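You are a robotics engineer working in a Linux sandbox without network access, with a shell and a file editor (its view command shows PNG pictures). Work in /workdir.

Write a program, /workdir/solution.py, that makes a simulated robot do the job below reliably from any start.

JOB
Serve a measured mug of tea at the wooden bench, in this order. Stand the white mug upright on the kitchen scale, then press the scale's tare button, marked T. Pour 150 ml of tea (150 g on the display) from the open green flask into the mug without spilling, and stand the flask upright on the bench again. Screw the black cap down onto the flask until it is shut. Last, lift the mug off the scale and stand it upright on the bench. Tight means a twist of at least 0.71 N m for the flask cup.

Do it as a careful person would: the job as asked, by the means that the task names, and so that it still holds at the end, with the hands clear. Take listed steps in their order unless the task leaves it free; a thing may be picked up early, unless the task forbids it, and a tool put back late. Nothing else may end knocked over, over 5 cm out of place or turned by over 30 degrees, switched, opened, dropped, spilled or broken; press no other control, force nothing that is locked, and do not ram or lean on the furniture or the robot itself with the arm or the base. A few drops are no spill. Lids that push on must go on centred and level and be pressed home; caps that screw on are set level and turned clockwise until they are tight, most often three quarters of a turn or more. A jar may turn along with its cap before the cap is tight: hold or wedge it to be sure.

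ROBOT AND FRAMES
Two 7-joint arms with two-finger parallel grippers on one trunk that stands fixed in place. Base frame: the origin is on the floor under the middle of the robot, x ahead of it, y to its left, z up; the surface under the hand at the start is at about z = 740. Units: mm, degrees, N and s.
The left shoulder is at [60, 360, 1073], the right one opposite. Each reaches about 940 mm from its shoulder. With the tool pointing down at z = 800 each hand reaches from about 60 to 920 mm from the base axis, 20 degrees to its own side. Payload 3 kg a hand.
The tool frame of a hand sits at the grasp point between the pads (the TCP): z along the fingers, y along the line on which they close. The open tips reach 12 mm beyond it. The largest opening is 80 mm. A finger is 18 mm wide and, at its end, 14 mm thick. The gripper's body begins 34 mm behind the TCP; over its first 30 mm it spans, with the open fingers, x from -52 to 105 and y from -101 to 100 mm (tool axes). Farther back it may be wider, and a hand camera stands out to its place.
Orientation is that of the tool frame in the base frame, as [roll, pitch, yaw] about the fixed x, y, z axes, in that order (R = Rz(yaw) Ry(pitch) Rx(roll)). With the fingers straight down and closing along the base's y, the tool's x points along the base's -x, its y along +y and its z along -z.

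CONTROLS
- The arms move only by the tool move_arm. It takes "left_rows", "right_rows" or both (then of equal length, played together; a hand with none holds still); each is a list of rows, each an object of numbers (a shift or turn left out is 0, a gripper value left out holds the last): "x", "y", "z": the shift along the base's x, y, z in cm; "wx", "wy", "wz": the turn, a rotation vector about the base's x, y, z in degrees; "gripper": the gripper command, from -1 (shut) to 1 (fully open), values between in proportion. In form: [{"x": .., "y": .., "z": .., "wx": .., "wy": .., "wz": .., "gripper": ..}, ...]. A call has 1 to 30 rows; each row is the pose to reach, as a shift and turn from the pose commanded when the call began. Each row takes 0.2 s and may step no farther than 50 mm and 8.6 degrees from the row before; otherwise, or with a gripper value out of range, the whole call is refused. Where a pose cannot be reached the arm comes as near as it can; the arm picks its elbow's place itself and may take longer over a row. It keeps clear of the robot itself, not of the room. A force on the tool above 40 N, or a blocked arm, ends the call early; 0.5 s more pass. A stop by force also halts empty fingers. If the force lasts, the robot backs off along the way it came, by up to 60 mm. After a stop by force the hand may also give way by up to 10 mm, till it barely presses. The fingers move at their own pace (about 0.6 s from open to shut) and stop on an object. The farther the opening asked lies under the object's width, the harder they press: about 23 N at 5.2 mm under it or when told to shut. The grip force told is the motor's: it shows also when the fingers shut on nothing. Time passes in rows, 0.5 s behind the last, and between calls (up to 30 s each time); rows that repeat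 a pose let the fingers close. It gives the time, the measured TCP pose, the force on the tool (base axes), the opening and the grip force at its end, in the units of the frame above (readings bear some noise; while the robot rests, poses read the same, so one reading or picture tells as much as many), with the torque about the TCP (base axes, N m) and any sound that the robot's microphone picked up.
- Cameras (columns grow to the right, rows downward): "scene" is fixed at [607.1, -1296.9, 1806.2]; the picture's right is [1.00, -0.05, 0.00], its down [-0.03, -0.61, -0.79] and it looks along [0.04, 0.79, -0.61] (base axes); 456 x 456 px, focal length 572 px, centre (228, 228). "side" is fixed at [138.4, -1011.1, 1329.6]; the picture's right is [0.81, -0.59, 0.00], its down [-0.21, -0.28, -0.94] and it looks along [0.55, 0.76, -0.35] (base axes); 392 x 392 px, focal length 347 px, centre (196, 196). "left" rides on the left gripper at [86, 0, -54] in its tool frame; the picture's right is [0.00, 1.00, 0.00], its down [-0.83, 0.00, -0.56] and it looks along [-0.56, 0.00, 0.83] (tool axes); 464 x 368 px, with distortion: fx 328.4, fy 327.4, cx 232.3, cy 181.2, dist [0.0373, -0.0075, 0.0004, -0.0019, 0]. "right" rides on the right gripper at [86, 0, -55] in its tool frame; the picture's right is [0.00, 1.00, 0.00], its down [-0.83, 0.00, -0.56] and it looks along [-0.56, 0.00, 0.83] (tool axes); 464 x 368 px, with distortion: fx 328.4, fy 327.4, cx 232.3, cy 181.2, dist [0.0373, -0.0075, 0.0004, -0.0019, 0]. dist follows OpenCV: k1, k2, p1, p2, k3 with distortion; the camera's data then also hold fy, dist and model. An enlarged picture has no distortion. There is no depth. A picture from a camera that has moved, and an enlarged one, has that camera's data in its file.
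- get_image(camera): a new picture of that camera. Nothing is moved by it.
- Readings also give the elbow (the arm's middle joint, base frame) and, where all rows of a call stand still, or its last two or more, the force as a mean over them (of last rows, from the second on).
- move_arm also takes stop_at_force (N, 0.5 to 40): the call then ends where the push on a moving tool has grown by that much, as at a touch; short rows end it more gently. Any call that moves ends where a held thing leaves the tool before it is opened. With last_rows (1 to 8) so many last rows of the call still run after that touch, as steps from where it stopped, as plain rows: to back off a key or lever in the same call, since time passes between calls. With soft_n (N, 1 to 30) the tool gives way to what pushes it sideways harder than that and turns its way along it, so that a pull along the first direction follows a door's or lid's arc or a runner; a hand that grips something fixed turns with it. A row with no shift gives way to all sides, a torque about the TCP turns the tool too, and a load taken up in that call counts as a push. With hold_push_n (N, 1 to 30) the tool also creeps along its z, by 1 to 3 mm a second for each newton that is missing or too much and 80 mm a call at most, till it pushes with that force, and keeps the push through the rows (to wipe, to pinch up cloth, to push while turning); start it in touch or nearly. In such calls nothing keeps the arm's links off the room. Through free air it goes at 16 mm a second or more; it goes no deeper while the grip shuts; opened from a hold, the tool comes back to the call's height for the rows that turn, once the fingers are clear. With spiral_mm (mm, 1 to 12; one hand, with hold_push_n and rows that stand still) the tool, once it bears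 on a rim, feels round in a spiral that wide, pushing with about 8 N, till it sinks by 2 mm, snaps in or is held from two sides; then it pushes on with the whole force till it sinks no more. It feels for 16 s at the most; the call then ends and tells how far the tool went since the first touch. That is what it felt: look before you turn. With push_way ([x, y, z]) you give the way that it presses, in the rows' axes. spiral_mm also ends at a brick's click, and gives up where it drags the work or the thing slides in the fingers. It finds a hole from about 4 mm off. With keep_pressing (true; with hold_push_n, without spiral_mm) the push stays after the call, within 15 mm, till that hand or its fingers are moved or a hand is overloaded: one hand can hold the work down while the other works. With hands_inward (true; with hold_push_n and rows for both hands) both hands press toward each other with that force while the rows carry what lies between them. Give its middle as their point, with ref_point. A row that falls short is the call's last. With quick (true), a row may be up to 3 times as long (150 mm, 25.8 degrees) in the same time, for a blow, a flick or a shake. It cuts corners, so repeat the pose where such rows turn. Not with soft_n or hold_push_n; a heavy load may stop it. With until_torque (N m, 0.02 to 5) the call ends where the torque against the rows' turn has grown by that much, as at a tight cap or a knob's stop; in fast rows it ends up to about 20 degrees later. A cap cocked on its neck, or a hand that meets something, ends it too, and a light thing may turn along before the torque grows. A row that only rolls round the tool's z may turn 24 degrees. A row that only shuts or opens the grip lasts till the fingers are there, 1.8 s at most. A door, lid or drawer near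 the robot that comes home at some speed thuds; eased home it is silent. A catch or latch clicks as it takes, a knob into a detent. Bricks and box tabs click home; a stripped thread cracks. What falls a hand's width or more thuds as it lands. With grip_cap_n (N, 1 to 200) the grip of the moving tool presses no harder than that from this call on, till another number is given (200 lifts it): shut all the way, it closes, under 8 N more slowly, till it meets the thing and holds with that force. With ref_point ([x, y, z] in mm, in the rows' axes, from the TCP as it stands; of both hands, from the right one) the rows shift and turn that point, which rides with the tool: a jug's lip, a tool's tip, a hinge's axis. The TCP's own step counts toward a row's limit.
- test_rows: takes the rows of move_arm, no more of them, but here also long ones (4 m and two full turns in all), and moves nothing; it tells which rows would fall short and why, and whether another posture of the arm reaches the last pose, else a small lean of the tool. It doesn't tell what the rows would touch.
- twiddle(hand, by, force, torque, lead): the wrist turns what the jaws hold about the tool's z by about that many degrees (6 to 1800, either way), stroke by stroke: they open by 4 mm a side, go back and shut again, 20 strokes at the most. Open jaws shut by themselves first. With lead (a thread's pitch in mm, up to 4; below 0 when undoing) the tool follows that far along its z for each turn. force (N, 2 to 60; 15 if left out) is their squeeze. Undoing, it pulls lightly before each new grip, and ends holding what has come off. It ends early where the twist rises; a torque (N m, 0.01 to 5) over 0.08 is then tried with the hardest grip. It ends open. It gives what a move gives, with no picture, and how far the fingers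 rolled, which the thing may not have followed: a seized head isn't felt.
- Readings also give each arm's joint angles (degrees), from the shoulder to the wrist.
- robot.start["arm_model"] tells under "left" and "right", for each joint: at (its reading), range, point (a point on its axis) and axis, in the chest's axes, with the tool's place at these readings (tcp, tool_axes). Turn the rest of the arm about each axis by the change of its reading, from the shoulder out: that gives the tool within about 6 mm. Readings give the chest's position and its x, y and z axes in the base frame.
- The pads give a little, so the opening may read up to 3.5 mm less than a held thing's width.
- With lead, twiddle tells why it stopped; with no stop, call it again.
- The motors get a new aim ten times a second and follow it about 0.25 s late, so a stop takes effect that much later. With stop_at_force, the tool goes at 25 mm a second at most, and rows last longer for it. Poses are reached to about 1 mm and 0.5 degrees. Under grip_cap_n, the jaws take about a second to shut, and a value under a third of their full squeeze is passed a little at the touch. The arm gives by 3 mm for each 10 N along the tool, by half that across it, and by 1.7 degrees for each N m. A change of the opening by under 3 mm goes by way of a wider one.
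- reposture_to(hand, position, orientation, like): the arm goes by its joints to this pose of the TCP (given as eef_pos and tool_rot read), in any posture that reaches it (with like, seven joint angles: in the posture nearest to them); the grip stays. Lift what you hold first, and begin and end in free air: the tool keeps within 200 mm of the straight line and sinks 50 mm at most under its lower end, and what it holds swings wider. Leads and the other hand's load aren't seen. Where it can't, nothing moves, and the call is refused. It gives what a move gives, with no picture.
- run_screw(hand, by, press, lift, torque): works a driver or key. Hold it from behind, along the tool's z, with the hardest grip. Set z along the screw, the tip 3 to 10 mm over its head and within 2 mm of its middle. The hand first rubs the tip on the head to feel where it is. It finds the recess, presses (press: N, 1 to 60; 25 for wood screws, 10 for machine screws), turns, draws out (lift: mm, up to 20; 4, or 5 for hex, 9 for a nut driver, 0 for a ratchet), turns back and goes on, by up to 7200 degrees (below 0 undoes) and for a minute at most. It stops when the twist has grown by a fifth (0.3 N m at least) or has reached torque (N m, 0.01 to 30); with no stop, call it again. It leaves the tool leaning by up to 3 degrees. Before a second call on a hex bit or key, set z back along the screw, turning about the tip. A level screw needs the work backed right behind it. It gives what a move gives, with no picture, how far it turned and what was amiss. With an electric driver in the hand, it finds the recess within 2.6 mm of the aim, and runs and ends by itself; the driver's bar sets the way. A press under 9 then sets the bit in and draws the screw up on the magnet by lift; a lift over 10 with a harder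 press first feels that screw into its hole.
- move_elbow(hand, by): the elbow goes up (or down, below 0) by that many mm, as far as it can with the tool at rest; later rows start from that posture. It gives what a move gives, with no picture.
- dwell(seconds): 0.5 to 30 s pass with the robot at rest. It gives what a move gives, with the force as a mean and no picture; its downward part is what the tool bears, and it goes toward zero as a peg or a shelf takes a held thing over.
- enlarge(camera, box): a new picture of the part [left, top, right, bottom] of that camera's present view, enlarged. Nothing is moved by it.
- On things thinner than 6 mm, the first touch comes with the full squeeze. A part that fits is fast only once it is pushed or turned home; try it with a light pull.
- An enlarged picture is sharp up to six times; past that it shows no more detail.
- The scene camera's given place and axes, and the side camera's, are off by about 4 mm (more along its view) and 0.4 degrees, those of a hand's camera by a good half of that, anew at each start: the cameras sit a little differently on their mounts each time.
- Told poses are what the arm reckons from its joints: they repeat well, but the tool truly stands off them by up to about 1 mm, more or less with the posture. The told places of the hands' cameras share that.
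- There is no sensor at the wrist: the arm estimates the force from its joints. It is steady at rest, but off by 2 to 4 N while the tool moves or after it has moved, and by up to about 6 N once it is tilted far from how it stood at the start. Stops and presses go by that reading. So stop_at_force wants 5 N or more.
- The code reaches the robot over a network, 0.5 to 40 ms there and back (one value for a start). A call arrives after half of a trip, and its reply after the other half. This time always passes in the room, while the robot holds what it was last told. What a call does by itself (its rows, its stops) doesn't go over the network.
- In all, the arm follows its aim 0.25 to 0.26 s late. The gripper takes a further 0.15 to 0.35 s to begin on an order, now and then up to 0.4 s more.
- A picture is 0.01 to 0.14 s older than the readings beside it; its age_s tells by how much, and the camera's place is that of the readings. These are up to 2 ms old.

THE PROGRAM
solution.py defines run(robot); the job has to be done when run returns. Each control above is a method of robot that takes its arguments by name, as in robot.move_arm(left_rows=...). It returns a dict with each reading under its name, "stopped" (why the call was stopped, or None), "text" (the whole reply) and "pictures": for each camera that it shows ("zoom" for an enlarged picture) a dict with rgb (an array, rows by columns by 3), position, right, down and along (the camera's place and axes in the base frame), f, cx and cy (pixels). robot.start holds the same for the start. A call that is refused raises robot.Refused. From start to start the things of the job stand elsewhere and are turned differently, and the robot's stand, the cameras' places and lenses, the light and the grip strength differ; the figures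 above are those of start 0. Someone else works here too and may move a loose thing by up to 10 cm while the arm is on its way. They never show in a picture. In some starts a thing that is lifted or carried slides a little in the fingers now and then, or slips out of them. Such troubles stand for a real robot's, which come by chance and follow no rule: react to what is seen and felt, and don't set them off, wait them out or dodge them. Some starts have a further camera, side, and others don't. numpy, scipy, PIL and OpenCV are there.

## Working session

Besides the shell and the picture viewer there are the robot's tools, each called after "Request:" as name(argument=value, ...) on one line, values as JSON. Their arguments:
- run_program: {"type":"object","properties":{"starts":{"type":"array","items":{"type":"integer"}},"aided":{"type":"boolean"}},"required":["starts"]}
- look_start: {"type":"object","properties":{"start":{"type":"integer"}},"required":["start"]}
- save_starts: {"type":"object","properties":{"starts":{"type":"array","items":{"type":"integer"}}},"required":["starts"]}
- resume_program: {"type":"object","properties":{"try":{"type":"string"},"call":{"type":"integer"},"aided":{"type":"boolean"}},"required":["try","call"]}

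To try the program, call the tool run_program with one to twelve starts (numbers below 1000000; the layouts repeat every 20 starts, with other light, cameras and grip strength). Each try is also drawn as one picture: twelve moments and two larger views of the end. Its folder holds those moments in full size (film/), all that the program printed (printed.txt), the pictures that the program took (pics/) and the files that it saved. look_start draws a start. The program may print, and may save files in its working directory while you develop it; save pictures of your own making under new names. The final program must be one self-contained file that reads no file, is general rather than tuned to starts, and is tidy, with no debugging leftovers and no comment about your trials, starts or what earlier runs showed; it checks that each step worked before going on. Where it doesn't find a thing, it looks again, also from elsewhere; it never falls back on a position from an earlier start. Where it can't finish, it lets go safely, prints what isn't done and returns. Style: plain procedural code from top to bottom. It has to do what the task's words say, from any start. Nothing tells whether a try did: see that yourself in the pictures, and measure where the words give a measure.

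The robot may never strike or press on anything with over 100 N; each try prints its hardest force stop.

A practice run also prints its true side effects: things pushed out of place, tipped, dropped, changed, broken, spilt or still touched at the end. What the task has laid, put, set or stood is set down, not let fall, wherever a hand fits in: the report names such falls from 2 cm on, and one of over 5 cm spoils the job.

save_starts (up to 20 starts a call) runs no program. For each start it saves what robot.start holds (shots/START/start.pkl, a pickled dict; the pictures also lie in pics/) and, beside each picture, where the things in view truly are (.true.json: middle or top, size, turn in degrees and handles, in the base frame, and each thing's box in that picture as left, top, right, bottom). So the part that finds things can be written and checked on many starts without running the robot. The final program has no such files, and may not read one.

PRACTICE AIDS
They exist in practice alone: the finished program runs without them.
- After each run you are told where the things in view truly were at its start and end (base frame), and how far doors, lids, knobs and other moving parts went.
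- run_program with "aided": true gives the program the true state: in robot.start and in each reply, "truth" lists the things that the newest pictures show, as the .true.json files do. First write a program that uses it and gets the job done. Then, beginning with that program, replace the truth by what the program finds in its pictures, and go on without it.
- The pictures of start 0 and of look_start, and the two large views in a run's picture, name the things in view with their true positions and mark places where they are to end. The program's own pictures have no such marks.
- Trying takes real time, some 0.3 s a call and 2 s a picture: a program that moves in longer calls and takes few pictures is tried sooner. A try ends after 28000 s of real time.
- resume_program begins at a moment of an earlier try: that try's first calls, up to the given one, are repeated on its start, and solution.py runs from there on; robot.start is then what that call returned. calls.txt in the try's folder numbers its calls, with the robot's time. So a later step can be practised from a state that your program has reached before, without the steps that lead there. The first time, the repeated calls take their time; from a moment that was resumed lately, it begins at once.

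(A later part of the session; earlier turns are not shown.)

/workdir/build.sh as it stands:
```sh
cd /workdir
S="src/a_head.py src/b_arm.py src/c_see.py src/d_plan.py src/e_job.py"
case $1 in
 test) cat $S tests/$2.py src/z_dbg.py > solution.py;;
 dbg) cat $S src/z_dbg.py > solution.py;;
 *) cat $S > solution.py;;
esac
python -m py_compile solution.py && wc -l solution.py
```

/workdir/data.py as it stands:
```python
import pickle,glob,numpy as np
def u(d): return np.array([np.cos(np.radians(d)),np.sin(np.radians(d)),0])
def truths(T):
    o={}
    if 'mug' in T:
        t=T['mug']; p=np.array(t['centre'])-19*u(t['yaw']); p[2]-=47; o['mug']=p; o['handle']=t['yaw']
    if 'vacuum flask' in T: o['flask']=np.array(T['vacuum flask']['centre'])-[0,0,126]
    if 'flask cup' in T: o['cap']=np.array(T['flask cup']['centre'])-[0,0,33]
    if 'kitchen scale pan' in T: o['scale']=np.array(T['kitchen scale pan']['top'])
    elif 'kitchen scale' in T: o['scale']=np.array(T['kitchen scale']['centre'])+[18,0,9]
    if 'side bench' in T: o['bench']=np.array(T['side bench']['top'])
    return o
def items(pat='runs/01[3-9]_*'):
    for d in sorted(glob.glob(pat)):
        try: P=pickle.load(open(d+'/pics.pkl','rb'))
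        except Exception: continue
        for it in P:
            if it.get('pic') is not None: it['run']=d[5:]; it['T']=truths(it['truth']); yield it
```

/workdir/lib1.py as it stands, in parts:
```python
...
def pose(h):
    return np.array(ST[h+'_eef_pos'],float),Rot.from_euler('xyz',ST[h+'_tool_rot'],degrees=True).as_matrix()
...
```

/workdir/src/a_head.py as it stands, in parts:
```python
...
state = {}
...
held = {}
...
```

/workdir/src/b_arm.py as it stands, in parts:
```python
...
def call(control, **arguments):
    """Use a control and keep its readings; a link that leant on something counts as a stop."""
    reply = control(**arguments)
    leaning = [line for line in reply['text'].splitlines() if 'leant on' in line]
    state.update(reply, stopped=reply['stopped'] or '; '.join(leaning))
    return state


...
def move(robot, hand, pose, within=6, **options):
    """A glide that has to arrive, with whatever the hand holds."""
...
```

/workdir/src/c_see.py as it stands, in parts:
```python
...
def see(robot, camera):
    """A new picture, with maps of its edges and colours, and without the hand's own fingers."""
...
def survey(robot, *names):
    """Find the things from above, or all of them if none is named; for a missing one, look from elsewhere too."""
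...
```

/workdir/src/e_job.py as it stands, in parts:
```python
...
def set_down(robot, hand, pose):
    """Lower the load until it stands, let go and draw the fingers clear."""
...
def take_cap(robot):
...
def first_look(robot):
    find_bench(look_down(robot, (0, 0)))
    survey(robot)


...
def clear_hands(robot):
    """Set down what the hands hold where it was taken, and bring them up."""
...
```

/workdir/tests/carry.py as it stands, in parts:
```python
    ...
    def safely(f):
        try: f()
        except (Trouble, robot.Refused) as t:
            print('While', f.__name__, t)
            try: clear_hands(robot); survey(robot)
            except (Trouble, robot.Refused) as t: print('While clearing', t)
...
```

```bash
cd /workdir; cat > ins.sh <<'P'
for d in "$@"; do echo "== $d"; grep -a "JUMP\|{\|While\|Not done\|out of reach\|thud" $d/log.txt | sed 's/ q=[^ ]*//' | cut -c1-170 | head -12; grep -a "IN=" $d/log.txt | sed 's/^\([0-9]*\) [0-9]*s \([a-z_]*\)[^ ]* . p=[^,]*,[^,]*,\([0-9]*\).*IN=\([^ ]*\) tilt=\([0-9.]*\).*/\2 \4 \1 \5 \3/' | awk '{split($2,a,","); if($1!=p||(a[1]-x)^2+(a[2]-y)^2+(a[3]-z)^2>6){printf "%s%s#%s(t%s,z%s) ",($1!=p?"| ":""),$2,$3,$4,$5; x=a[1];y=a[2];z=a[3]} p=$1}'; echo; done
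P
sh ins.sh runs/016_*
```

```text
== runs/016_start34
   JUMP mug [615. -93. 804.] -> [ 660. -103.  789.] yaw 103.0 tilt 89
PRINT While mug the mug is not to be seen where it should be
PRINT While clearing the mug cannot be found
PRINT While cap no room or reach to take the cap
PRINT While clearing the mug cannot be found
| -10,19,72#14(t33,z862) 20,49,55#15(t33,z864) 15,53,60#17(t42,z864) -8,-0,5#57(t0,z919) -14,0,4#59(t0,z920) 
== runs/016_start36
128 184s safely/cap/move l p=570,351,929 F=0,0,-0 w=0.0 IN=1,-22,156 tilt=0 [stopped: stopped in row 6 (left hand): the held thing left the tool; the commanded pose is no
PRINT While cap the left hand was stopped: stopped in row 6 (left hand): the held thing left the tool; the commanded pose is now the measured one
| -13,-49,34#16(t2,z862) -16,-44,33#30(t2,z862) -15,-43,39#31(t3,z863) -13,-43,43#45(t6,z863) -8,-42,44#49(t0,z849) -8,-0,5#67(t1,z920) -11,-0,4#114(t0,z876) 0,0,7#126(t1,z808) 1,-22,156#128(t0,z929) 
== runs/016_start40
| 14,-51,33#15(t2,z864) 13,-48,34#18(t0,z841) 16,-49,33#29(t3,z863) 12,-48,36#33(t0,z825) 12,-53,34#44(t2,z865) -8,-0,5#64(t1,z920) -1,1,7#124(t0,z809) 
== runs/016_start41
PRINT While cap the left hand was stopped: stopped in row 6 (left hand): the held thing left the tool; the commanded pose is now the measured one
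| 14,52,37#15(t2,z867) 15,52,41#16(t4,z867) 15,51,44#19(t0,z849) 16,53,36#30(t2,z867) 13,50,39#44(t2,z867) -11,-0,6#66(t1,z919) -1,-0,6#127(t0,z809) -22,-55,139#129(t90,z916) 
== runs/016_start43
PRINT While mug the mug is not to be seen where it should be
| 26,-48,28#14(t1,z866) -9,0,6#43(t1,z920) -0,-0,6#105(t0,z809) 
== runs/016_start44
| 20,47,31#14(t2,z863) 18,49,32#28(t1,z864) -9,0,4#61(t0,z919) -1,1,5#119(t0,z809) 
== runs/016_start45
PRINT While cap no room or reach to take the cap
| -11,50,38#15(t2,z862) -10,51,34#30(t2,z862) -15,46,33#44(t2,z863) -8,-0,5#64(t0,z920) -11,0,4#91(t0,z920) 
== runs/016_start46
| 7,-53,34#16(t2,z862) 7,-50,34#33(t0,z821) 1,-52,34#44(t2,z862) -8,0,5#65(t0,z919) -1,-0,6#125(t0,z809) 
== runs/016_start47
   JUMP flask [574. 154. 866.] -> [567. 149. 866.] yaw -32.0 tilt 0
132 179s safely/cap/move l p=620,351,808 F=-1,-1,1 w=0.0 IN=-20,-77,31 tilt=90 [stopped: stopped in row 6 (left hand): the held thing left the tool; the commanded pose is
PRINT While cap the left hand was stopped: stopped in row 6 (left hand): the held thing left the tool; the commanded pose is now the measured one
| 9,51,34#15(t2,z862) -8,0,6#63(t0,z920) -14,-0,5#84(t0,z920) -15,3,5#111(t0,z881) -0,0,7#125(t0,z809) -20,-77,31#132(t90,z808) -23,-87,32#133(t90,z808) 
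== runs/016_start48
| -13,-48,34#14(t2,z862) -9,-0,6#61(t0,z920) 1,-1,6#123(t0,z809) 
```

```bash
cd /workdir; cat > seg.sh <<'P'
echo "== $1"; grep -av "   read" runs/$1/log.txt | awk -v a=$2 -v b=$3 '$1+0>=a&&$1+0<=b{p=1} $1+0>b{p=0} p' | sed 's/the force on the tool changed.*/force/; s/safely.//; s/\[stopped in.*//' | cut -c1-${4:-190}
P
sh seg.sh 016_start34 9 22; sh seg.sh 016_start43 14 28;  sh seg.sh 016_start36 122 129; sh seg.sh 016_start41 124 130;  sh seg.sh 016_start47 122 133; grep -a -B2 -A2 "40 N\|above\|overload" runs/016_start46/log.txt | cut -c1-300 | head -20; grep -a "stopped" runs/016_start46/log.txt | cut -c1-260
```

```text
== 016_start34
9 16s mug/carry_mug/move r p=492,-448,862 F=0,1,1 w=35.9 q=-3,6,-8,149,2,26,-5
10 pic right mug/carry_mug
   MEASURE mug s=0.70 [ 496.8 -411.3  740. ] e=[-0.3  1.   0. ]
11 17s mug/carry_mug/move r p=493,-449,856 F=1,1,1 w=35.9 q=-4,7,-8,149,2,25,-6
12 19s mug/carry_mug/take r p=492,-447,819 F=1,1,1 w=35.9 q=-4,13,-6,148,4,19,-8
13 21s mug/carry_mug/take/grip r p=492,-447,820 F=2,2,3 w=5.9 q=-5,13,-6,148,6,19,-8
14 22s mug/carry_mug/lift/move r p=492,-449,862 F=-0,0,-3 w=8.6 q=-3,6,-8,149,1,26,-5 IN=-10,19,72 tilt=33
15 27s mug/carry_mug/move r p=650,-136,864 F=-0,0,-0 w=3.5 q=15,30,6,109,-4,41,-1 IN=20,49,55 tilt=33
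16 28s mug/carry_mug/set_down r p=651,-136,864 F=1,1,-1 w=3.5 q=15,30,6,109,-4,41,-1 IN=21,49,55 tilt=34 [stopped: stopped in row 3 (right hand): force
17 29s mug/carry_mug/set_down/let_go/grip r p=650,-135,864 F=1,1,0 w=35.9 q=15,30,6,109,-5,41,-0 IN=15,53,60 tilt=42
18 31s mug/carry_mug/set_down/let_go r p=650,-135,943 F=1,2,0 w=35.9 q=15,22,7,108,-4,50,-1
   JUMP mug [615. -93. 804.] -> [ 660. -103.  789.] yaw 103.0 tilt 89
19 33s mug/carry_mug/grip r p=650,-135,944 F=1,2,0 w=80.0 q=15,22,7,108,-4,50,-1
20 pic right mug/carry_mug
   MEASURE mug failed s=0.30
PRINT While mug the mug is not to be seen where it should be
21 35s clear_hands/let_go/grip r p=650,-135,944 F=1,2,0 w=80.0 q=15,22,7,108,-4,50,-1
22 36s clear_hands/let_go r p=650,-135,1024 F=1,0,1 w=80.0 q=14,17,7,103,-3,60,-2
== 016_start43
14 23s mug/carry_mug/lift/move r p=804,-336,866 F=0,0,-4 w=5.7 q=0,40,1,101,-8,10,9 IN=26,-48,28 tilt=1
15 26s mug/carry_mug/move r p=867,-81,866 F=-0,1,-3 w=5.7 q=-0,71,34,51,-13,45,-48 IN=25,-48,29 tilt=1
16 28s mug/carry_mug/set_down r p=867,-80,843 F=1,1,-2 w=5.7 q=1,74,33,48,-13,45,-49 IN=26,-48,29 tilt=1 [stopped: stopped in row 8 (right hand): force
17 30s mug/carry_mug/set_down/let_go/grip r p=867,-80,843 F=1,2,-0 w=35.7 q=1,74,33,48,-13,45,-49 IN=26,-47,29 tilt=0
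18 32s mug/carry_mug/set_down/let_go r p=850,-113,914 F=1,0,-0 w=35.7 q=-8,60,36,65,-11,43,-48
19 34s mug/carry_mug/grip r p=850,-113,914 F=0,1,-1 w=80.1 q=-8,60,36,65,-11,43,-48
20 pic right mug/carry_mug
   MEASURE mug s=0.60 [898.3 -93.5 758. ] e=[ 1.4 -1.1  0. ]
21 37s mug/carry_mug/travel/move r p=850,-137,912 F=1,1,-0 w=80.1 q=-15,66,45,62,-8,49,-70
22 pic right mug/carry_mug
   MEASURE mug s=0.49 [898.4 -91.8 758. ] e=[1.5 0.6 0. ]
23 39s mug/carry_mug/move r p=857,-112,876 F=0,1,1 w=35.7 q=-10,71,44,55,-8,49,-70
24 pic right mug/carry_mug
   MEASURE mug failed s=0.29
PRINT While mug the mug is not to be seen where it should be
25 40s clear_hands/let_go/grip r p=856,-111,875 F=0,1,-1 w=35.7 q=-10,71,44,56,-8,49,-70
26 42s clear_hands/let_go r p=847,-158,940 F=0,1,-1 w=35.7 q=-18,62,46,65,-6,50,-70
27 43s clear_hands/park/travel/move l p=565,200,1226 F=-1,-1,1 w=80.1 q=16,6,-0,86,4,103,16
28 47s clear_hands/park/travel/move r p=565,-260,1226 F=-0,-1,-2 w=79.5 q=-23,4,34,90,1,103,12
== 016_start36
122 pic left cap/take_cap
   MEASURE cap s=0.68 [569.8 350.4 740. ] e=[-0.2  0.4  0. ]
123 176s cap/take_cap/move l p=570,350,824 F=-0,0,1 w=79.9 q=20,20,-17,135,13,26,-8
124 178s cap/take_cap/take l p=570,351,780 F=0,0,1 w=79.9 q=16,27,-13,133,17,21,-12
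125 180s cap/take_cap/take/grip l p=570,351,779 F=0,0,1 w=73.4 q=16,27,-13,133,17,21,-12
126 181s cap/take_cap/lift/move l p=569,350,808 F=0,1,-1 w=73.4 q=18,23,-15,135,14,24,-10 IN=0,0,7 tilt=1
127 pic left cap
128 184s cap/move l p=570,351,929 F=0,0,-0 w=0.0 q=21,6,-20,135,3,40,-3 IN=1,-22,156 tilt=0 [stopped: stopped in row 6 (left hand): the held thing left the tool; the commanded pose is now th
PRINT While cap the left hand was stopped: stopped in row 6 (left hand): the held thing left the tool; the commanded pose is now the measured one
129 186s clear_hands/let_go/grip l p=570,351,930 F=1,0,-1 w=79.9 q=21,6,-20,135,3,40,-3 IN=0,-23,157 tilt=0
== 016_start41
124 174s cap/take_cap/move l p=669,301,824 F=-1,-0,1 w=79.9 q=3,32,3,114,-3,35,2
125 177s cap/take_cap/take l p=669,300,779 F=-2,-2,1 w=79.9 q=3,38,3,112,-3,31,2
126 178s cap/take_cap/take/grip l p=669,300,779 F=-2,-2,1 w=72.9 q=3,38,3,112,-3,31,2
127 179s cap/take_cap/lift/move l p=670,300,809 F=-1,0,1 w=72.9 q=3,34,3,113,-3,34,2 IN=-1,-0,6 tilt=0
128 pic left cap
129 181s cap/move l p=668,300,916 F=-3,-0,3 w=0.0 q=2,22,3,114,-2,45,2 IN=-22,-55,139 tilt=90 [stopped: stopped in row 6 (left hand): the held thing left the tool; the commanded pose is now 
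PRINT While cap the left hand was stopped: stopped in row 6 (left hand): the held thing left the tool; the commanded pose is now the measured one
130 183s clear_hands/let_go/grip l p=668,300,915 F=-2,-1,2 w=79.9 q=2,22,3,114,-2,45,2 IN=-22,-54,138 tilt=90
== 016_start47
122 163s cap/take_cap/move l p=620,350,824 F=0,0,0 w=79.9 q=1,25,0,125,-0,30,0
123 166s cap/take_cap/take l p=620,351,780 F=-1,0,2 w=79.9 q=1,31,0,124,-0,25,0
124 167s cap/take_cap/take/grip l p=620,351,780 F=-2,0,2 w=73.2 q=1,31,0,124,-0,25,0
125 168s cap/take_cap/lift/move l p=620,351,809 F=0,-0,-2 w=73.2 q=1,27,0,125,-0,28,0 IN=-0,0,7 tilt=0
126 pic left cap
127 170s cap/move l p=619,350,929 F=-1,-2,-0 w=73.2 q=1,13,0,125,-0,42,0 IN=0,-0,7 tilt=0
128 172s cap/move l p=620,351,1079 F=0,-1,-1 w=73.2 q=1,2,0,115,0,63,0 IN=1,0,7 tilt=0
129 173s cap/move l p=621,250,1078 F=-0,1,1 w=73.2 q=6,4,5,113,-0,63,11 IN=-0,-0,6 tilt=0
130 175s cap/move l p=619,351,1080 F=-2,-1,-0 w=73.2 q=1,2,0,115,0,63,0 IN=0,0,6 tilt=0
131 177s cap/move l p=620,351,929 F=-1,-0,1 w=73.2 q=1,13,0,124,-0,43,0 IN=-0,-1,7 tilt=0
132 179s cap/move l p=620,351,808 F=-1,-1,1 w=0.0 q=1,28,0,124,-0,29,-0 IN=-20,-77,31 tilt=90 [stopped: stopped in row 6 (left hand): the held thing left the tool; the commanded pose is now 
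PRINT While cap the left hand was stopped: stopped in row 6 (left hand): the held thing left the tool; the commanded pose is now the measured one
133 181s clear_hands/let_go/grip l p=620,351,808 F=-1,-2,0 w=79.7 q=1,28,0,124,-0,29,-0 IN=-23,-87,32 tilt=90
132 182s safely/cap/move l p=420,200,809 F=1,1,-2 w=73.3 q=13,10,10,157,-6,14,3 IN=-0,0,6 tilt=0
133 pic left safely/cap
134 184s safely/cap/set_down l p=420,200,779 F=1,1,-0 w=73.3 q=16,16,6,155,-9,9,6 IN=-1,0,6 tilt=0 [stopped: stopped in row 10 (left hand): the force on the tool passed its limit at 40 N (the readings are from after the stop); the commanded pose is now the me] [stops so far: 1, the hardest at 40 N] 
135 185s safely/cap/set_down/let_go/grip l p=420,200,779 F=1,1,-1 w=79.9 q=16,16,6,155,-9,9,6 IN=-1,0,6 tilt=0 [stops so far: 1, the hardest at 40 N]
136 187s safely/cap/set_down/let_go l p=420,200,859 F=1,3,0 w=79.9 q=12,-0,12,158,1,22,-1 [stops so far: 1, the hardest at 40 N]
137 188s safely/cap/take_cap/travel/move l p=420,201,876 F=-2,3,1 w=79.9 q=12,-3,12,157,2,26,-1 [stops so far: 1, the hardest at 40 N]
138 pic left safely/cap/take_cap
   MEASURE cap s=0.69 [420.3 200.3 740. ] e=[-0.7  0.3  0. ]
139 190s safely/cap/take_cap/move l p=420,200,830 F=1,2,-1 w=79.9 q=11,6,12,157,-4,17,3 [stops so far: 1, the hardest at 40 N]
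140 pic left safely/cap/take_cap
   MEASURE cap s=0.65 [420.4 200.3 740. ] e=[-0.6  0.3  0. ]
141 191s safely/cap/take_cap/move l p=420,200,824 F=1,1,0 w=79.9 q=12,7,11,156,-5,17,4 [stops so far: 1, the hardest at 40 N]
142 191s safely/cap/take_cap/move l p=421,201,825 F=1,2,-0 w=79.9 q=12,7,11,157,-5,16,3 [stops so far: 1, the hardest at 40 N]
143 192s safely/cap/take_cap/move l p=420,200,824 F=2,0,1 w=79.9 q=11,7,12,157,-4,16,3 [stops so far: 1, the hardest at 40 N]
144 194s safely/cap/take_cap/take l p=421,200,779 F=-1,-1,0 w=79.9 q=16,16,6,155,-11,9,8 [stops so far: 1, the hardest at 40 N]
145 196s safely/cap/take_cap/take/grip l p=421,200,779 F=-1,0,0 w=73.3 q=16,16,6,155,-11,9,8 [stops so far: 1, the hardest at 40 N]
146 198s safely/cap/take_cap/lift/move l p=420,200,810 F=0,1,0 w=73.3 q=13,10,9,156,-8,14,6 IN=1,0,7 tilt=0 [stops so far: 1, the hardest at 40 N]
147 pic left safely/cap
148 200s safely/cap/move l p=420,200,929 F=-0,1,-0 w=73.3 q=13,-12,12,156,5,36,-4 IN=0,-0,6 tilt=0 [stops so far: 1, the hardest at 40 N]
149 202s safely/cap/move l p=421,200,1079 F=-1,2,1 w=73.3 q=13,-28,10,145,5,63,-4 IN=1,-0,6 tilt=0 [stops so far: 1, the hardest at 40 N]
18 28s safely/mug/carry_mug/set_down r p=721,-120,838 F=-0,0,-1 w=5.0 q=7,45,16,89,-16,49,-3 IN=5,-52,33 tilt=1 [stopped: stopped in row 9 (right hand): the force on the tool changed by as much as was asked; the commanded pose now lies on the row's line, as fa
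32 52s safely/mug/carry_mug/set_down r p=682,-363,821 F=-1,1,-4 w=5.9 q=-7,34,6,111,-6,36,8 IN=7,-52,33 tilt=1 [stopped: stopped in row 13 (right hand): the force on the tool changed by as much as was asked; the commanded pose now lies on the row's line, as fa
46 74s safely/mug/carry_mug/set_down r p=721,-119,840 F=-0,0,-2 w=5.9 q=8,45,14,88,-14,49,-4 IN=1,-53,34 tilt=1 [stopped: stopped in row 9 (right hand): the force on the tool changed by as much as was asked; the commanded pose now lies on the row's line, as fa
111 149s safely/flask/set_down l p=683,50,875 F=2,0,-3 w=73.3 q=58,45,-22,109,-115,63,-18 IN=-8,1,5 tilt=0 [stopped: stopped in row 14 (left hand): the force on the tool changed by as much as was asked; the commanded pose now lies on the row's line, as far alo
134 184s safely/cap/set_down l p=420,200,779 F=1,1,-0 w=73.3 q=16,16,6,155,-9,9,6 IN=-1,0,6 tilt=0 [stopped: stopped in row 10 (left hand): the force on the tool passed its limit at 40 N (the readings are from after the stop); the commanded pose is now the me]
155 211s safely/cap/set_down l p=421,200,779 F=0,2,2 w=73.3 q=15,16,6,155,-11,9,8 IN=-0,-0,6 tilt=0 [stopped: stopped in row 10 (left hand): the force on the tool changed by as much as was asked; the commanded pose now lies on the row's line, as far along as t
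```

```bash
cd /workdir; python - <<'P'
from data import *
from PIL import Image
ims=[]
def add(run,f):
    for it in items('runs/'+run):
        if it['kind']=='get_image' and f(it): ims.append(it['pic']['rgb']); print(run,it['n'],it['cam'],it['where'])
add('016_start43',lambda it:17<it['n']<24 and 'carry' in it['where'])
add('016_start34',lambda it:17<it['n']<23 and 'carry' in it['where'])
add('016_start41',lambda it:it['n']>124 and it['cam']=='left')
add('016_start47',lambda it:it['n']>130 and it['cam']=='left')
add('015_start41',lambda it:it['n'] in(219,234,237,247))
ims=ims[:12]
while len(ims)%3: ims.append(ims[0]*0)
Image.fromarray(np.vstack([np.hstack(ims[i:i+3]) for i in range(0,len(ims),3)])).save('pics/m.png')
P
```

```text
016_start43 20 right safely/mug/carry_mug
016_start43 22 right safely/mug/carry_mug
016_start34 20 right safely/mug/carry_mug
016_start41 128 left safely/cap
016_start41 134 left safely/survey/look_down
016_start41 138 left safely/survey/look_down
016_start47 137 left safely/survey/look_down
015_start41 219 left close_flask/survey/look_down
015_start41 234 left close_flask/take_cap
015_start41 237 left close_flask/take_cap
015_start41 247 left close_flask/screw_on
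```

View /workdir/pics/m.png

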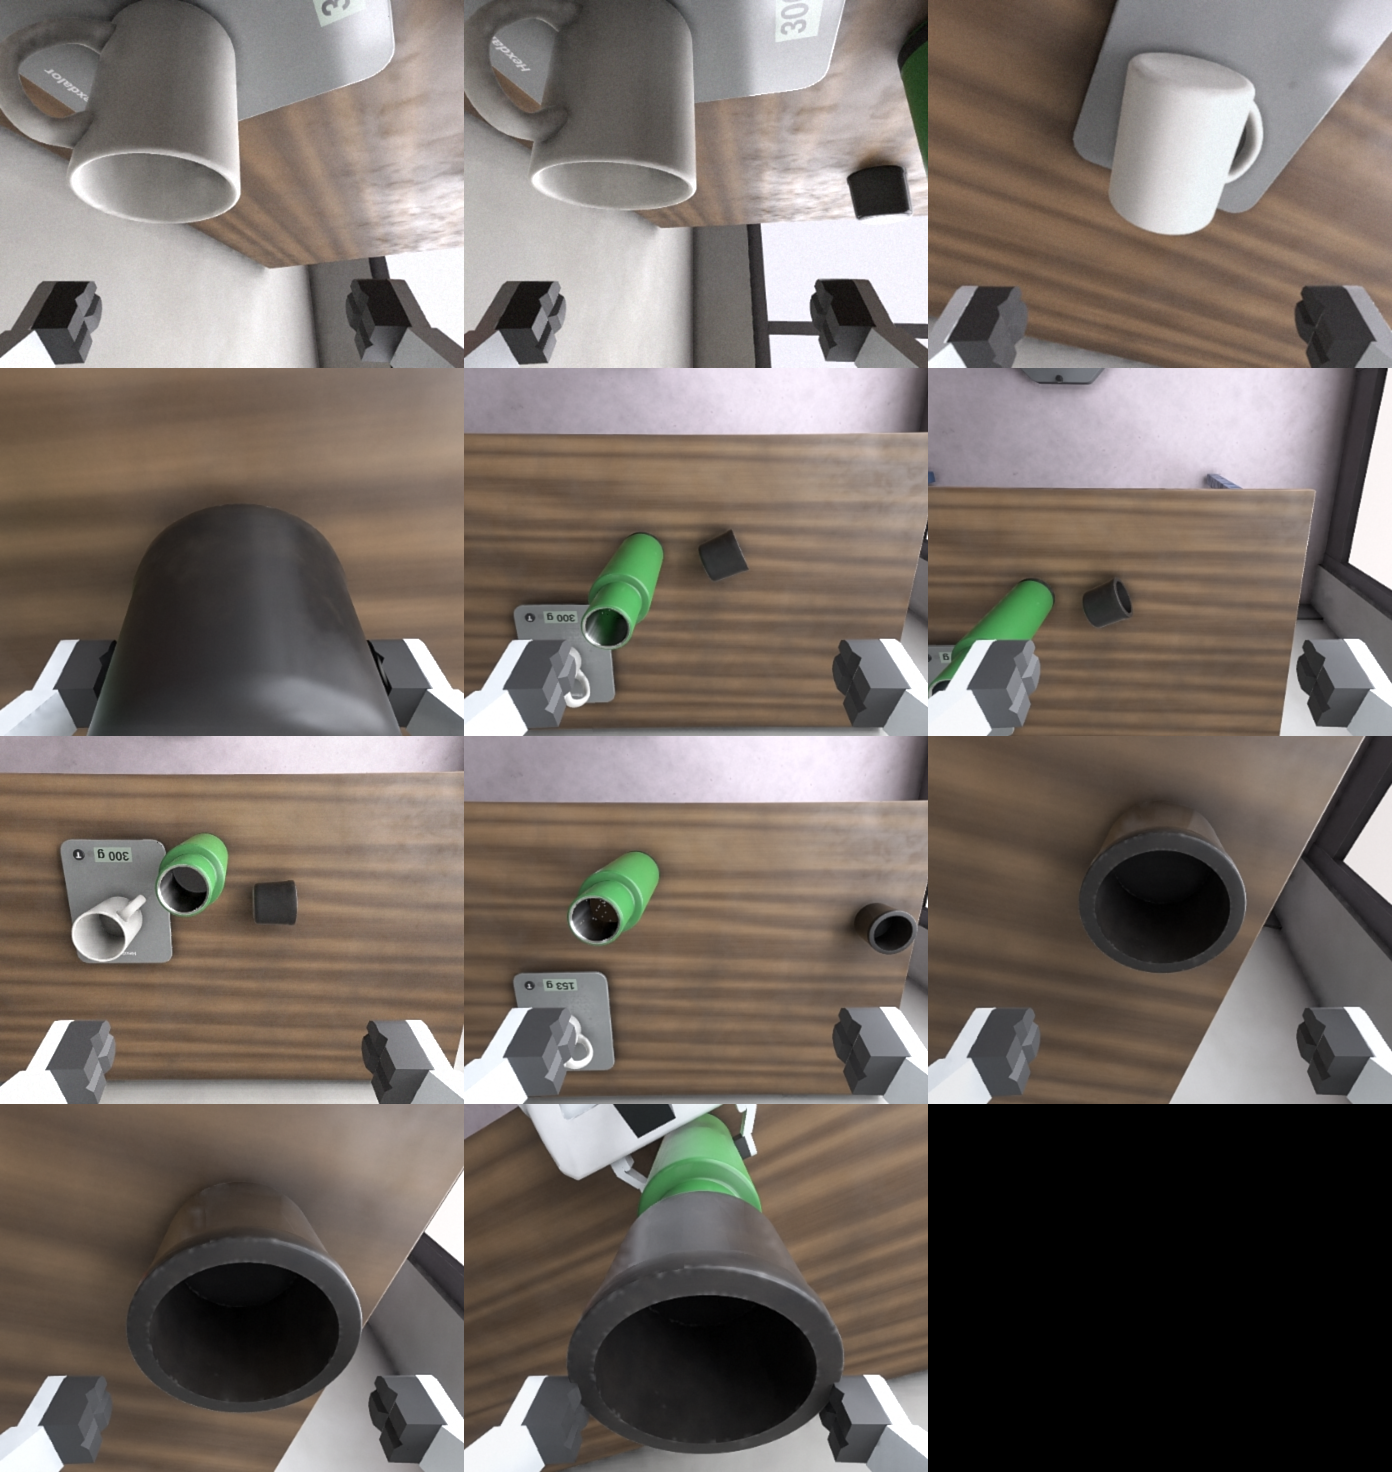

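```bash
cd /workdir
cat > tests/capforce.py <<'P'

def run(robot):
    state.update(robot.start)
    first_look(robot)
    for force in (4, 10, 4, 10, 200):
        try:
            call(robot.move_arm, left_rows=[{}], grip_cap_n=force)
            take_cap(robot); pose = held['left'][1]
            print('FORCE', force, state['left_finger_force'], state['left_grip_width'])
            for k in range(4):
                for h, dy in ((50, 60), (70, 0), (50, 60), (30, 0)):
                    move(robot, 'left', (pose[0] + [0, dy, h], pose[1]), step=8)
            set_down(robot, 'left', pose)
        except (Trouble, robot.Refused) as t:
            print('While', force, t)
            clear_hands(robot); see(robot, 'left')
            if TRUTH['flask cup']['tilt'] > 5: return
            survey(robot, 'cap')
P
sh build.sh test capforce
```

```text
1155 solution.py
```

Request:
run_program(starts=[36,40,41,34,45,47], aided=true)

```text
start 36: the program crashed; ended at 199 s after 117 calls; force stops 0; side effects: none; picture: runs/017_start36/film.png
truly, at the start (base frame, mm): mug middle [736.0, -316.0, 787.0], turned -61.0 degrees; kitchen scale pan top [686.0, 0.0, 758.0], turned -90.0 degrees; kitchen scale tare button middle [582.0, -55.0, 759.0], slid to -0.0 (shut 0.0, open 2.0); vacuum flask middle [466.0, 37.0, 866.0], turned 100.0 degrees; side bench top [690.0, 50.0, 740.0], turned 90.0 degrees; flask cup middle [570.0, 350.0, 773.0], turned 90.0 degrees
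truly, at the end (base frame, mm): mug middle [736.0, -316.0, 787.0], turned -61.0 degrees; kitchen scale pan top [686.0, 0.0, 758.0], turned -90.0 degrees; kitchen scale tare button middle [582.0, -55.0, 759.0], slid to -0.0 (shut 0.0, open 2.0); vacuum flask middle [466.0, 37.0, 866.0], turned 100.0 degrees; side bench top [690.0, 50.0, 740.0], turned 90.0 degrees; flask cup middle [589.0, 367.0, 773.0], turned 99.0 degrees; kitchen scale middle [668.0, 0.0, 749.0], turned -90.0 degrees
truly, parts that move: kitchen scale tare button slides from 0 (shut) to 2 (open) mm: -0 at the start, -0 to -0 on the way, -0 at the end
FORCE 4 4.0 73.8
FORCE 10 8.9 73.4
FORCE 4 3.8 73.4
FORCE 10 8.5 73.4
While 10 the left hand was stopped: stopped in row 7 (left hand): the held thing left the tool; the commanded pose is now the measured one
Traceback (most recent call last):
  File "solution.py", line 1085, in run
    move(robot, 'left', (pose[0] + [0, dy, h], pose[1]), step=8)
    ~~~~^^^^^^^^^^^^^^^^^^^^^^^^^^^^^^^^^^^^^^^^^^^^^^^^^^^^^^^^
  File "solution.py", line 291, in move
    raise Trouble('the %s hand was stopped: %s' % (hand, stopped or 'it lost its load'))
<run_path>.Trouble: the left hand was stopped: stopped in row 7 (left hand): the held thing left the tool; the commanded pose is now the measured one

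During handling of the above exception, another exception occurred:

Traceback (most recent call last):
  File "solution.py", line 1154, in run
    try: _run(_Spy(robot))
         ~~~~^^^^^^^^^^^^^
  File "solution.py", line 1089, in run
    clear_hands(robot); see(robot, 'left')
    ~~~~~~~~~~~^^^^^^^
  File "solution.py", line 1043, in clear_hands
    travel(robot, hand, above(home, 45), load, (name, 'handle'), step=18, turn=4)
    ~~~~~~^^^^^^^^^^^^^^^^^^^^^^^^^^^^^^^^^^^^^^^^^^^^^^^^^^^^^^^^^^^^^^^^^^^^^^^
  File "solution.py", line 310, in travel
    move(robot, hand, pose, **options)
    ~~~~^^^^^^^^^^^^^^^^^^^^^^^^^^^^^^
  File "solution.py", line 291, in move
    raise Trouble('the %s hand was stopped: %s' % (hand, stopped or 'it lost its load'))
<run_path>.Trouble: the left hand was stopped: it lost its load

start 40: the program ran to its end; ended at 260 s after 152 calls; force stops 0; side effects: none; picture: runs/017_start40/film.png
truly, at the start (base frame, mm): mug middle [518.0, -269.0, 787.0], turned -147.0 degrees; kitchen scale pan top [798.0, -2.0, 758.0], turned -90.0 degrees; kitchen scale tare button middle [694.0, -57.0, 759.0], slid to -0.0 (shut 0.0, open 2.0); vacuum flask middle [779.0, 238.0, 866.0], turned 141.0 degrees; side bench top [740.0, 0.0, 740.0], turned 90.0 degrees
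truly, at the end (base frame, mm): mug middle [518.0, -269.0, 787.0], turned -147.0 degrees; kitchen scale pan top [798.0, -2.0, 758.0], turned -90.0 degrees; kitchen scale tare button middle [694.0, -57.0, 759.0], slid to -0.0 (shut 0.0, open 2.0); vacuum flask middle [779.0, 238.0, 866.0], turned 141.0 degrees; side bench top [740.0, 0.0, 740.0], turned 90.0 degrees; flask cup middle [618.0, 299.0, 773.0], turned 92.0 degrees; kitchen scale middle [780.0, -2.0, 749.0], turned -90.0 degrees
truly, parts that move: kitchen scale tare button slides from 0 (shut) to 2 (open) mm: -0 at the start, -0 to -0 on the way, -0 at the end
FORCE 4 4.5 73.3
FORCE 10 7.2 72.9
FORCE 4 4.8 72.9
FORCE 10 11.6 72.9
FORCE 200 40.1 72.6

start 41: the program crashed; ended at 49 s after 31 calls; force stops 0; side effects: none; picture: runs/017_start41/film.png
truly, at the start (base frame, mm): mug middle [697.0, -223.0, 787.0], turned 100.0 degrees; kitchen scale pan top [913.0, -50.0, 758.0], turned -90.0 degrees; kitchen scale tare button middle [809.0, -105.0, 759.0], slid to -0.0 (shut 0.0, open 2.0); vacuum flask middle [688.0, 105.0, 866.0], turned 50.0 degrees; side bench top [790.0, 0.0, 740.0], turned 90.0 degrees; flask cup middle [670.0, 300.0, 773.0], turned 90.0 degrees
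truly, at the end (base frame, mm): mug middle [697.0, -223.0, 787.0], turned 100.0 degrees; kitchen scale pan top [913.0, -50.0, 758.0], turned -90.0 degrees; kitchen scale tare button middle [809.0, -105.0, 759.0], slid to -0.0 (shut 0.0, open 2.0); vacuum flask middle [688.0, 105.0, 866.0], turned 50.0 degrees; side bench top [790.0, 0.0, 740.0], turned 90.0 degrees; flask cup middle [672.0, 321.0, 773.0], turned 102.0 degrees; kitchen scale middle [895.0, -50.0, 749.0], turned -90.0 degrees
truly, parts that move: kitchen scale tare button slides from 0 (shut) to 2 (open) mm: -0 at the start, -0 to -0 on the way, -0 at the end
FORCE 4 4.5 73.3
While 4 the left hand was stopped: stopped in row 7 (left hand): the held thing left the tool; the commanded pose is now the measured one
Traceback (most recent call last):
  File "solution.py", line 1085, in run
    move(robot, 'left', (pose[0] + [0, dy, h], pose[1]), step=8)
    ~~~~^^^^^^^^^^^^^^^^^^^^^^^^^^^^^^^^^^^^^^^^^^^^^^^^^^^^^^^^
  File "solution.py", line 291, in move
    raise Trouble('the %s hand was stopped: %s' % (hand, stopped or 'it lost its load'))
<run_path>.Trouble: the left hand was stopped: stopped in row 7 (left hand): the held thing left the tool; the commanded pose is now the measured one

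During handling of the above exception, another exception occurred:

Traceback (most recent call last):
  File "solution.py", line 1154, in run
    try: _run(_Spy(robot))
         ~~~~^^^^^^^^^^^^^
  File "solution.py", line 1089, in run
    clear_hands(robot); see(robot, 'left')
    ~~~~~~~~~~~^^^^^^^
  File "solution.py", line 1043, in clear_hands
    travel(robot, hand, above(home, 45), load, (name, 'handle'), step=18, turn=4)
    ~~~~~~^^^^^^^^^^^^^^^^^^^^^^^^^^^^^^^^^^^^^^^^^^^^^^^^^^^^^^^^^^^^^^^^^^^^^^^
  File "solution.py", line 310, in travel
    move(robot, hand, pose, **options)
    ~~~~^^^^^^^^^^^^^^^^^^^^^^^^^^^^^^
  File "solution.py", line 291, in move
    raise Trouble('the %s hand was stopped: %s' % (hand, stopped or 'it lost its load'))
<run_path>.Trouble: the left hand was stopped: it lost its load

start 34: the program ran to its end; ended at 23 s after 36 calls; force stops 0; side effects: none; picture: runs/017_start34/film.png
truly, at the start (base frame, mm): mug middle [513.0, -402.0, 787.0], turned 33.0 degrees; kitchen scale pan top [636.0, -100.0, 758.0], turned -90.0 degrees; kitchen scale tare button middle [532.0, -155.0, 759.0], slid to -0.0 (shut 0.0, open 2.0); vacuum flask middle [489.0, 259.0, 866.0], turned 133.0 degrees; side bench top [740.0, -50.0, 740.0], turned 90.0 degrees; flask cup middle [620.0, 250.0, 773.0], turned 90.0 degrees
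truly, at the end (base frame, mm): mug middle [513.0, -402.0, 787.0], turned 33.0 degrees; kitchen scale pan top [636.0, -100.0, 758.0], turned -90.0 degrees; kitchen scale tare button middle [532.0, -155.0, 759.0], slid to -0.0 (shut 0.0, open 2.0); vacuum flask middle [489.0, 259.0, 866.0], turned 133.0 degrees; side bench top [740.0, -50.0, 740.0], turned 90.0 degrees
truly, parts that move: kitchen scale tare button slides from 0 (shut) to 2 (open) mm: -0 at the start, -0 to -0 on the way, -0 at the end
While 4 no room or reach to take the cap
While 10 no room or reach to take the cap
While 4 no room or reach to take the cap
While 10 no room or reach to take the cap
While 200 no room or reach to take the cap

start 45: the program ran to its end; ended at 22 s after 36 calls; force stops 0; side effects: none; picture: runs/017_start45/film.png
truly, at the start (base frame, mm): mug middle [535.0, -341.0, 787.0], turned 52.0 degrees; kitchen scale pan top [798.0, -165.0, 758.0], turned -90.0 degrees; kitchen scale tare button middle [694.0, -220.0, 759.0], slid to -0.0 (shut 0.0, open 2.0); vacuum flask middle [507.0, 217.0, 866.0], turned 15.0 degrees; side bench top [740.0, -50.0, 740.0], turned 90.0 degrees; flask cup middle [620.0, 250.0, 773.0], turned 90.0 degrees
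truly, at the end (base frame, mm): mug middle [535.0, -341.0, 787.0], turned 52.0 degrees; kitchen scale pan top [798.0, -165.0, 758.0], turned -90.0 degrees; kitchen scale tare button middle [694.0, -220.0, 759.0], slid to -0.0 (shut 0.0, open 2.0); vacuum flask middle [507.0, 217.0, 866.0], turned 15.0 degrees; side bench top [740.0, -50.0, 740.0], turned 90.0 degrees
truly, parts that move: kitchen scale tare button slides from 0 (shut) to 2 (open) mm: -0 at the start, -0 to -0 on the way, -0 at the end
While 4 no room or reach to take the cap
While 10 no room or reach to take the cap
While 4 no room or reach to take the cap
While 10 no room or reach to take the cap
While 200 no room or reach to take the cap

start 47: the program crashed; ended at 75 s after 52 calls; force stops 0; side effects: none; picture: runs/017_start47/film.png
truly, at the start (base frame, mm): mug middle [513.0, -250.0, 787.0], turned 135.0 degrees; kitchen scale pan top [667.0, 0.0, 758.0], turned -90.0 degrees; kitchen scale tare button middle [563.0, -55.0, 759.0], slid to -0.0 (shut 0.0, open 2.0); vacuum flask middle [574.0, 157.0, 866.0], turned -19.0 degrees; side bench top [740.0, 50.0, 740.0], turned 90.0 degrees; flask cup middle [620.0, 350.0, 773.0], turned 90.0 degrees
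truly, at the end (base frame, mm): mug middle [513.0, -250.0, 787.0], turned 135.0 degrees; kitchen scale pan top [667.0, 0.0, 758.0], turned -90.0 degrees; kitchen scale tare button middle [563.0, -55.0, 759.0], slid to -0.0 (shut 0.0, open 2.0); vacuum flask middle [574.0, 157.0, 866.0], turned -19.0 degrees; side bench top [740.0, 50.0, 740.0], turned 90.0 degrees; flask cup middle [635.0, 390.0, 773.0], turned 85.0 degrees; kitchen scale middle [649.0, 0.0, 749.0], turned -90.0 degrees
truly, parts that move: kitchen scale tare button slides from 0 (shut) to 2 (open) mm: -0 at the start, -0 to -0 on the way, -0 at the end
FORCE 4 0.1 74.5
While 4 the left hand was stopped: stopped in row 4 (left hand): the held thing left the tool; the commanded pose is now the measured one
FORCE 10 9.7 71.8
While 10 the left hand was stopped: stopped in row 8 (left hand): the held thing left the tool; the commanded pose is now the measured one
Traceback (most recent call last):
  File "solution.py", line 1085, in run
    move(robot, 'left', (pose[0] + [0, dy, h], pose[1]), step=8)
    ~~~~^^^^^^^^^^^^^^^^^^^^^^^^^^^^^^^^^^^^^^^^^^^^^^^^^^^^^^^^
  File "solution.py", line 291, in move
    raise Trouble('the %s hand was stopped: %s' % (hand, stopped or 'it lost its load'))
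<run_path>.Trouble: the left hand was stopped: stopped in row 8 (left hand): the held thing left the tool; the commanded pose is now the measured one

During handling of the above exception, another exception occurred:

Traceback (most recent call last):
  File "solution.py", line 1154, in run
    try: _run(_Spy(robot))
         ~~~~^^^^^^^^^^^^^
  File "solution.py", line 1089, in run
    clear_hands(robot); see(robot, 'left')
    ~~~~~~~~~~~^^^^^^^
  File "solution.py", line 1043, in clear_hands
    travel(robot, hand, above(home, 45), load, (name, 'handle'), step=18, turn=4)
    ~~~~~~^^^^^^^^^^^^^^^^^^^^^^^^^^^^^^^^^^^^^^^^^^^^^^^^^^^^^^^^^^^^^^^^^^^^^^^
  File "solution.py", line 310, in travel
    move(robot, hand, pose, **options)
    ~~~~^^^^^^^^^^^^^^^^^^^^^^^^^^^^^^
  File "solution.py", line 291, in move
    raise Trouble('the %s hand was stopped: %s' % (hand, stopped or 'it lost its load'))
<run_path>.Trouble: the left hand was stopped: it lost its load
```

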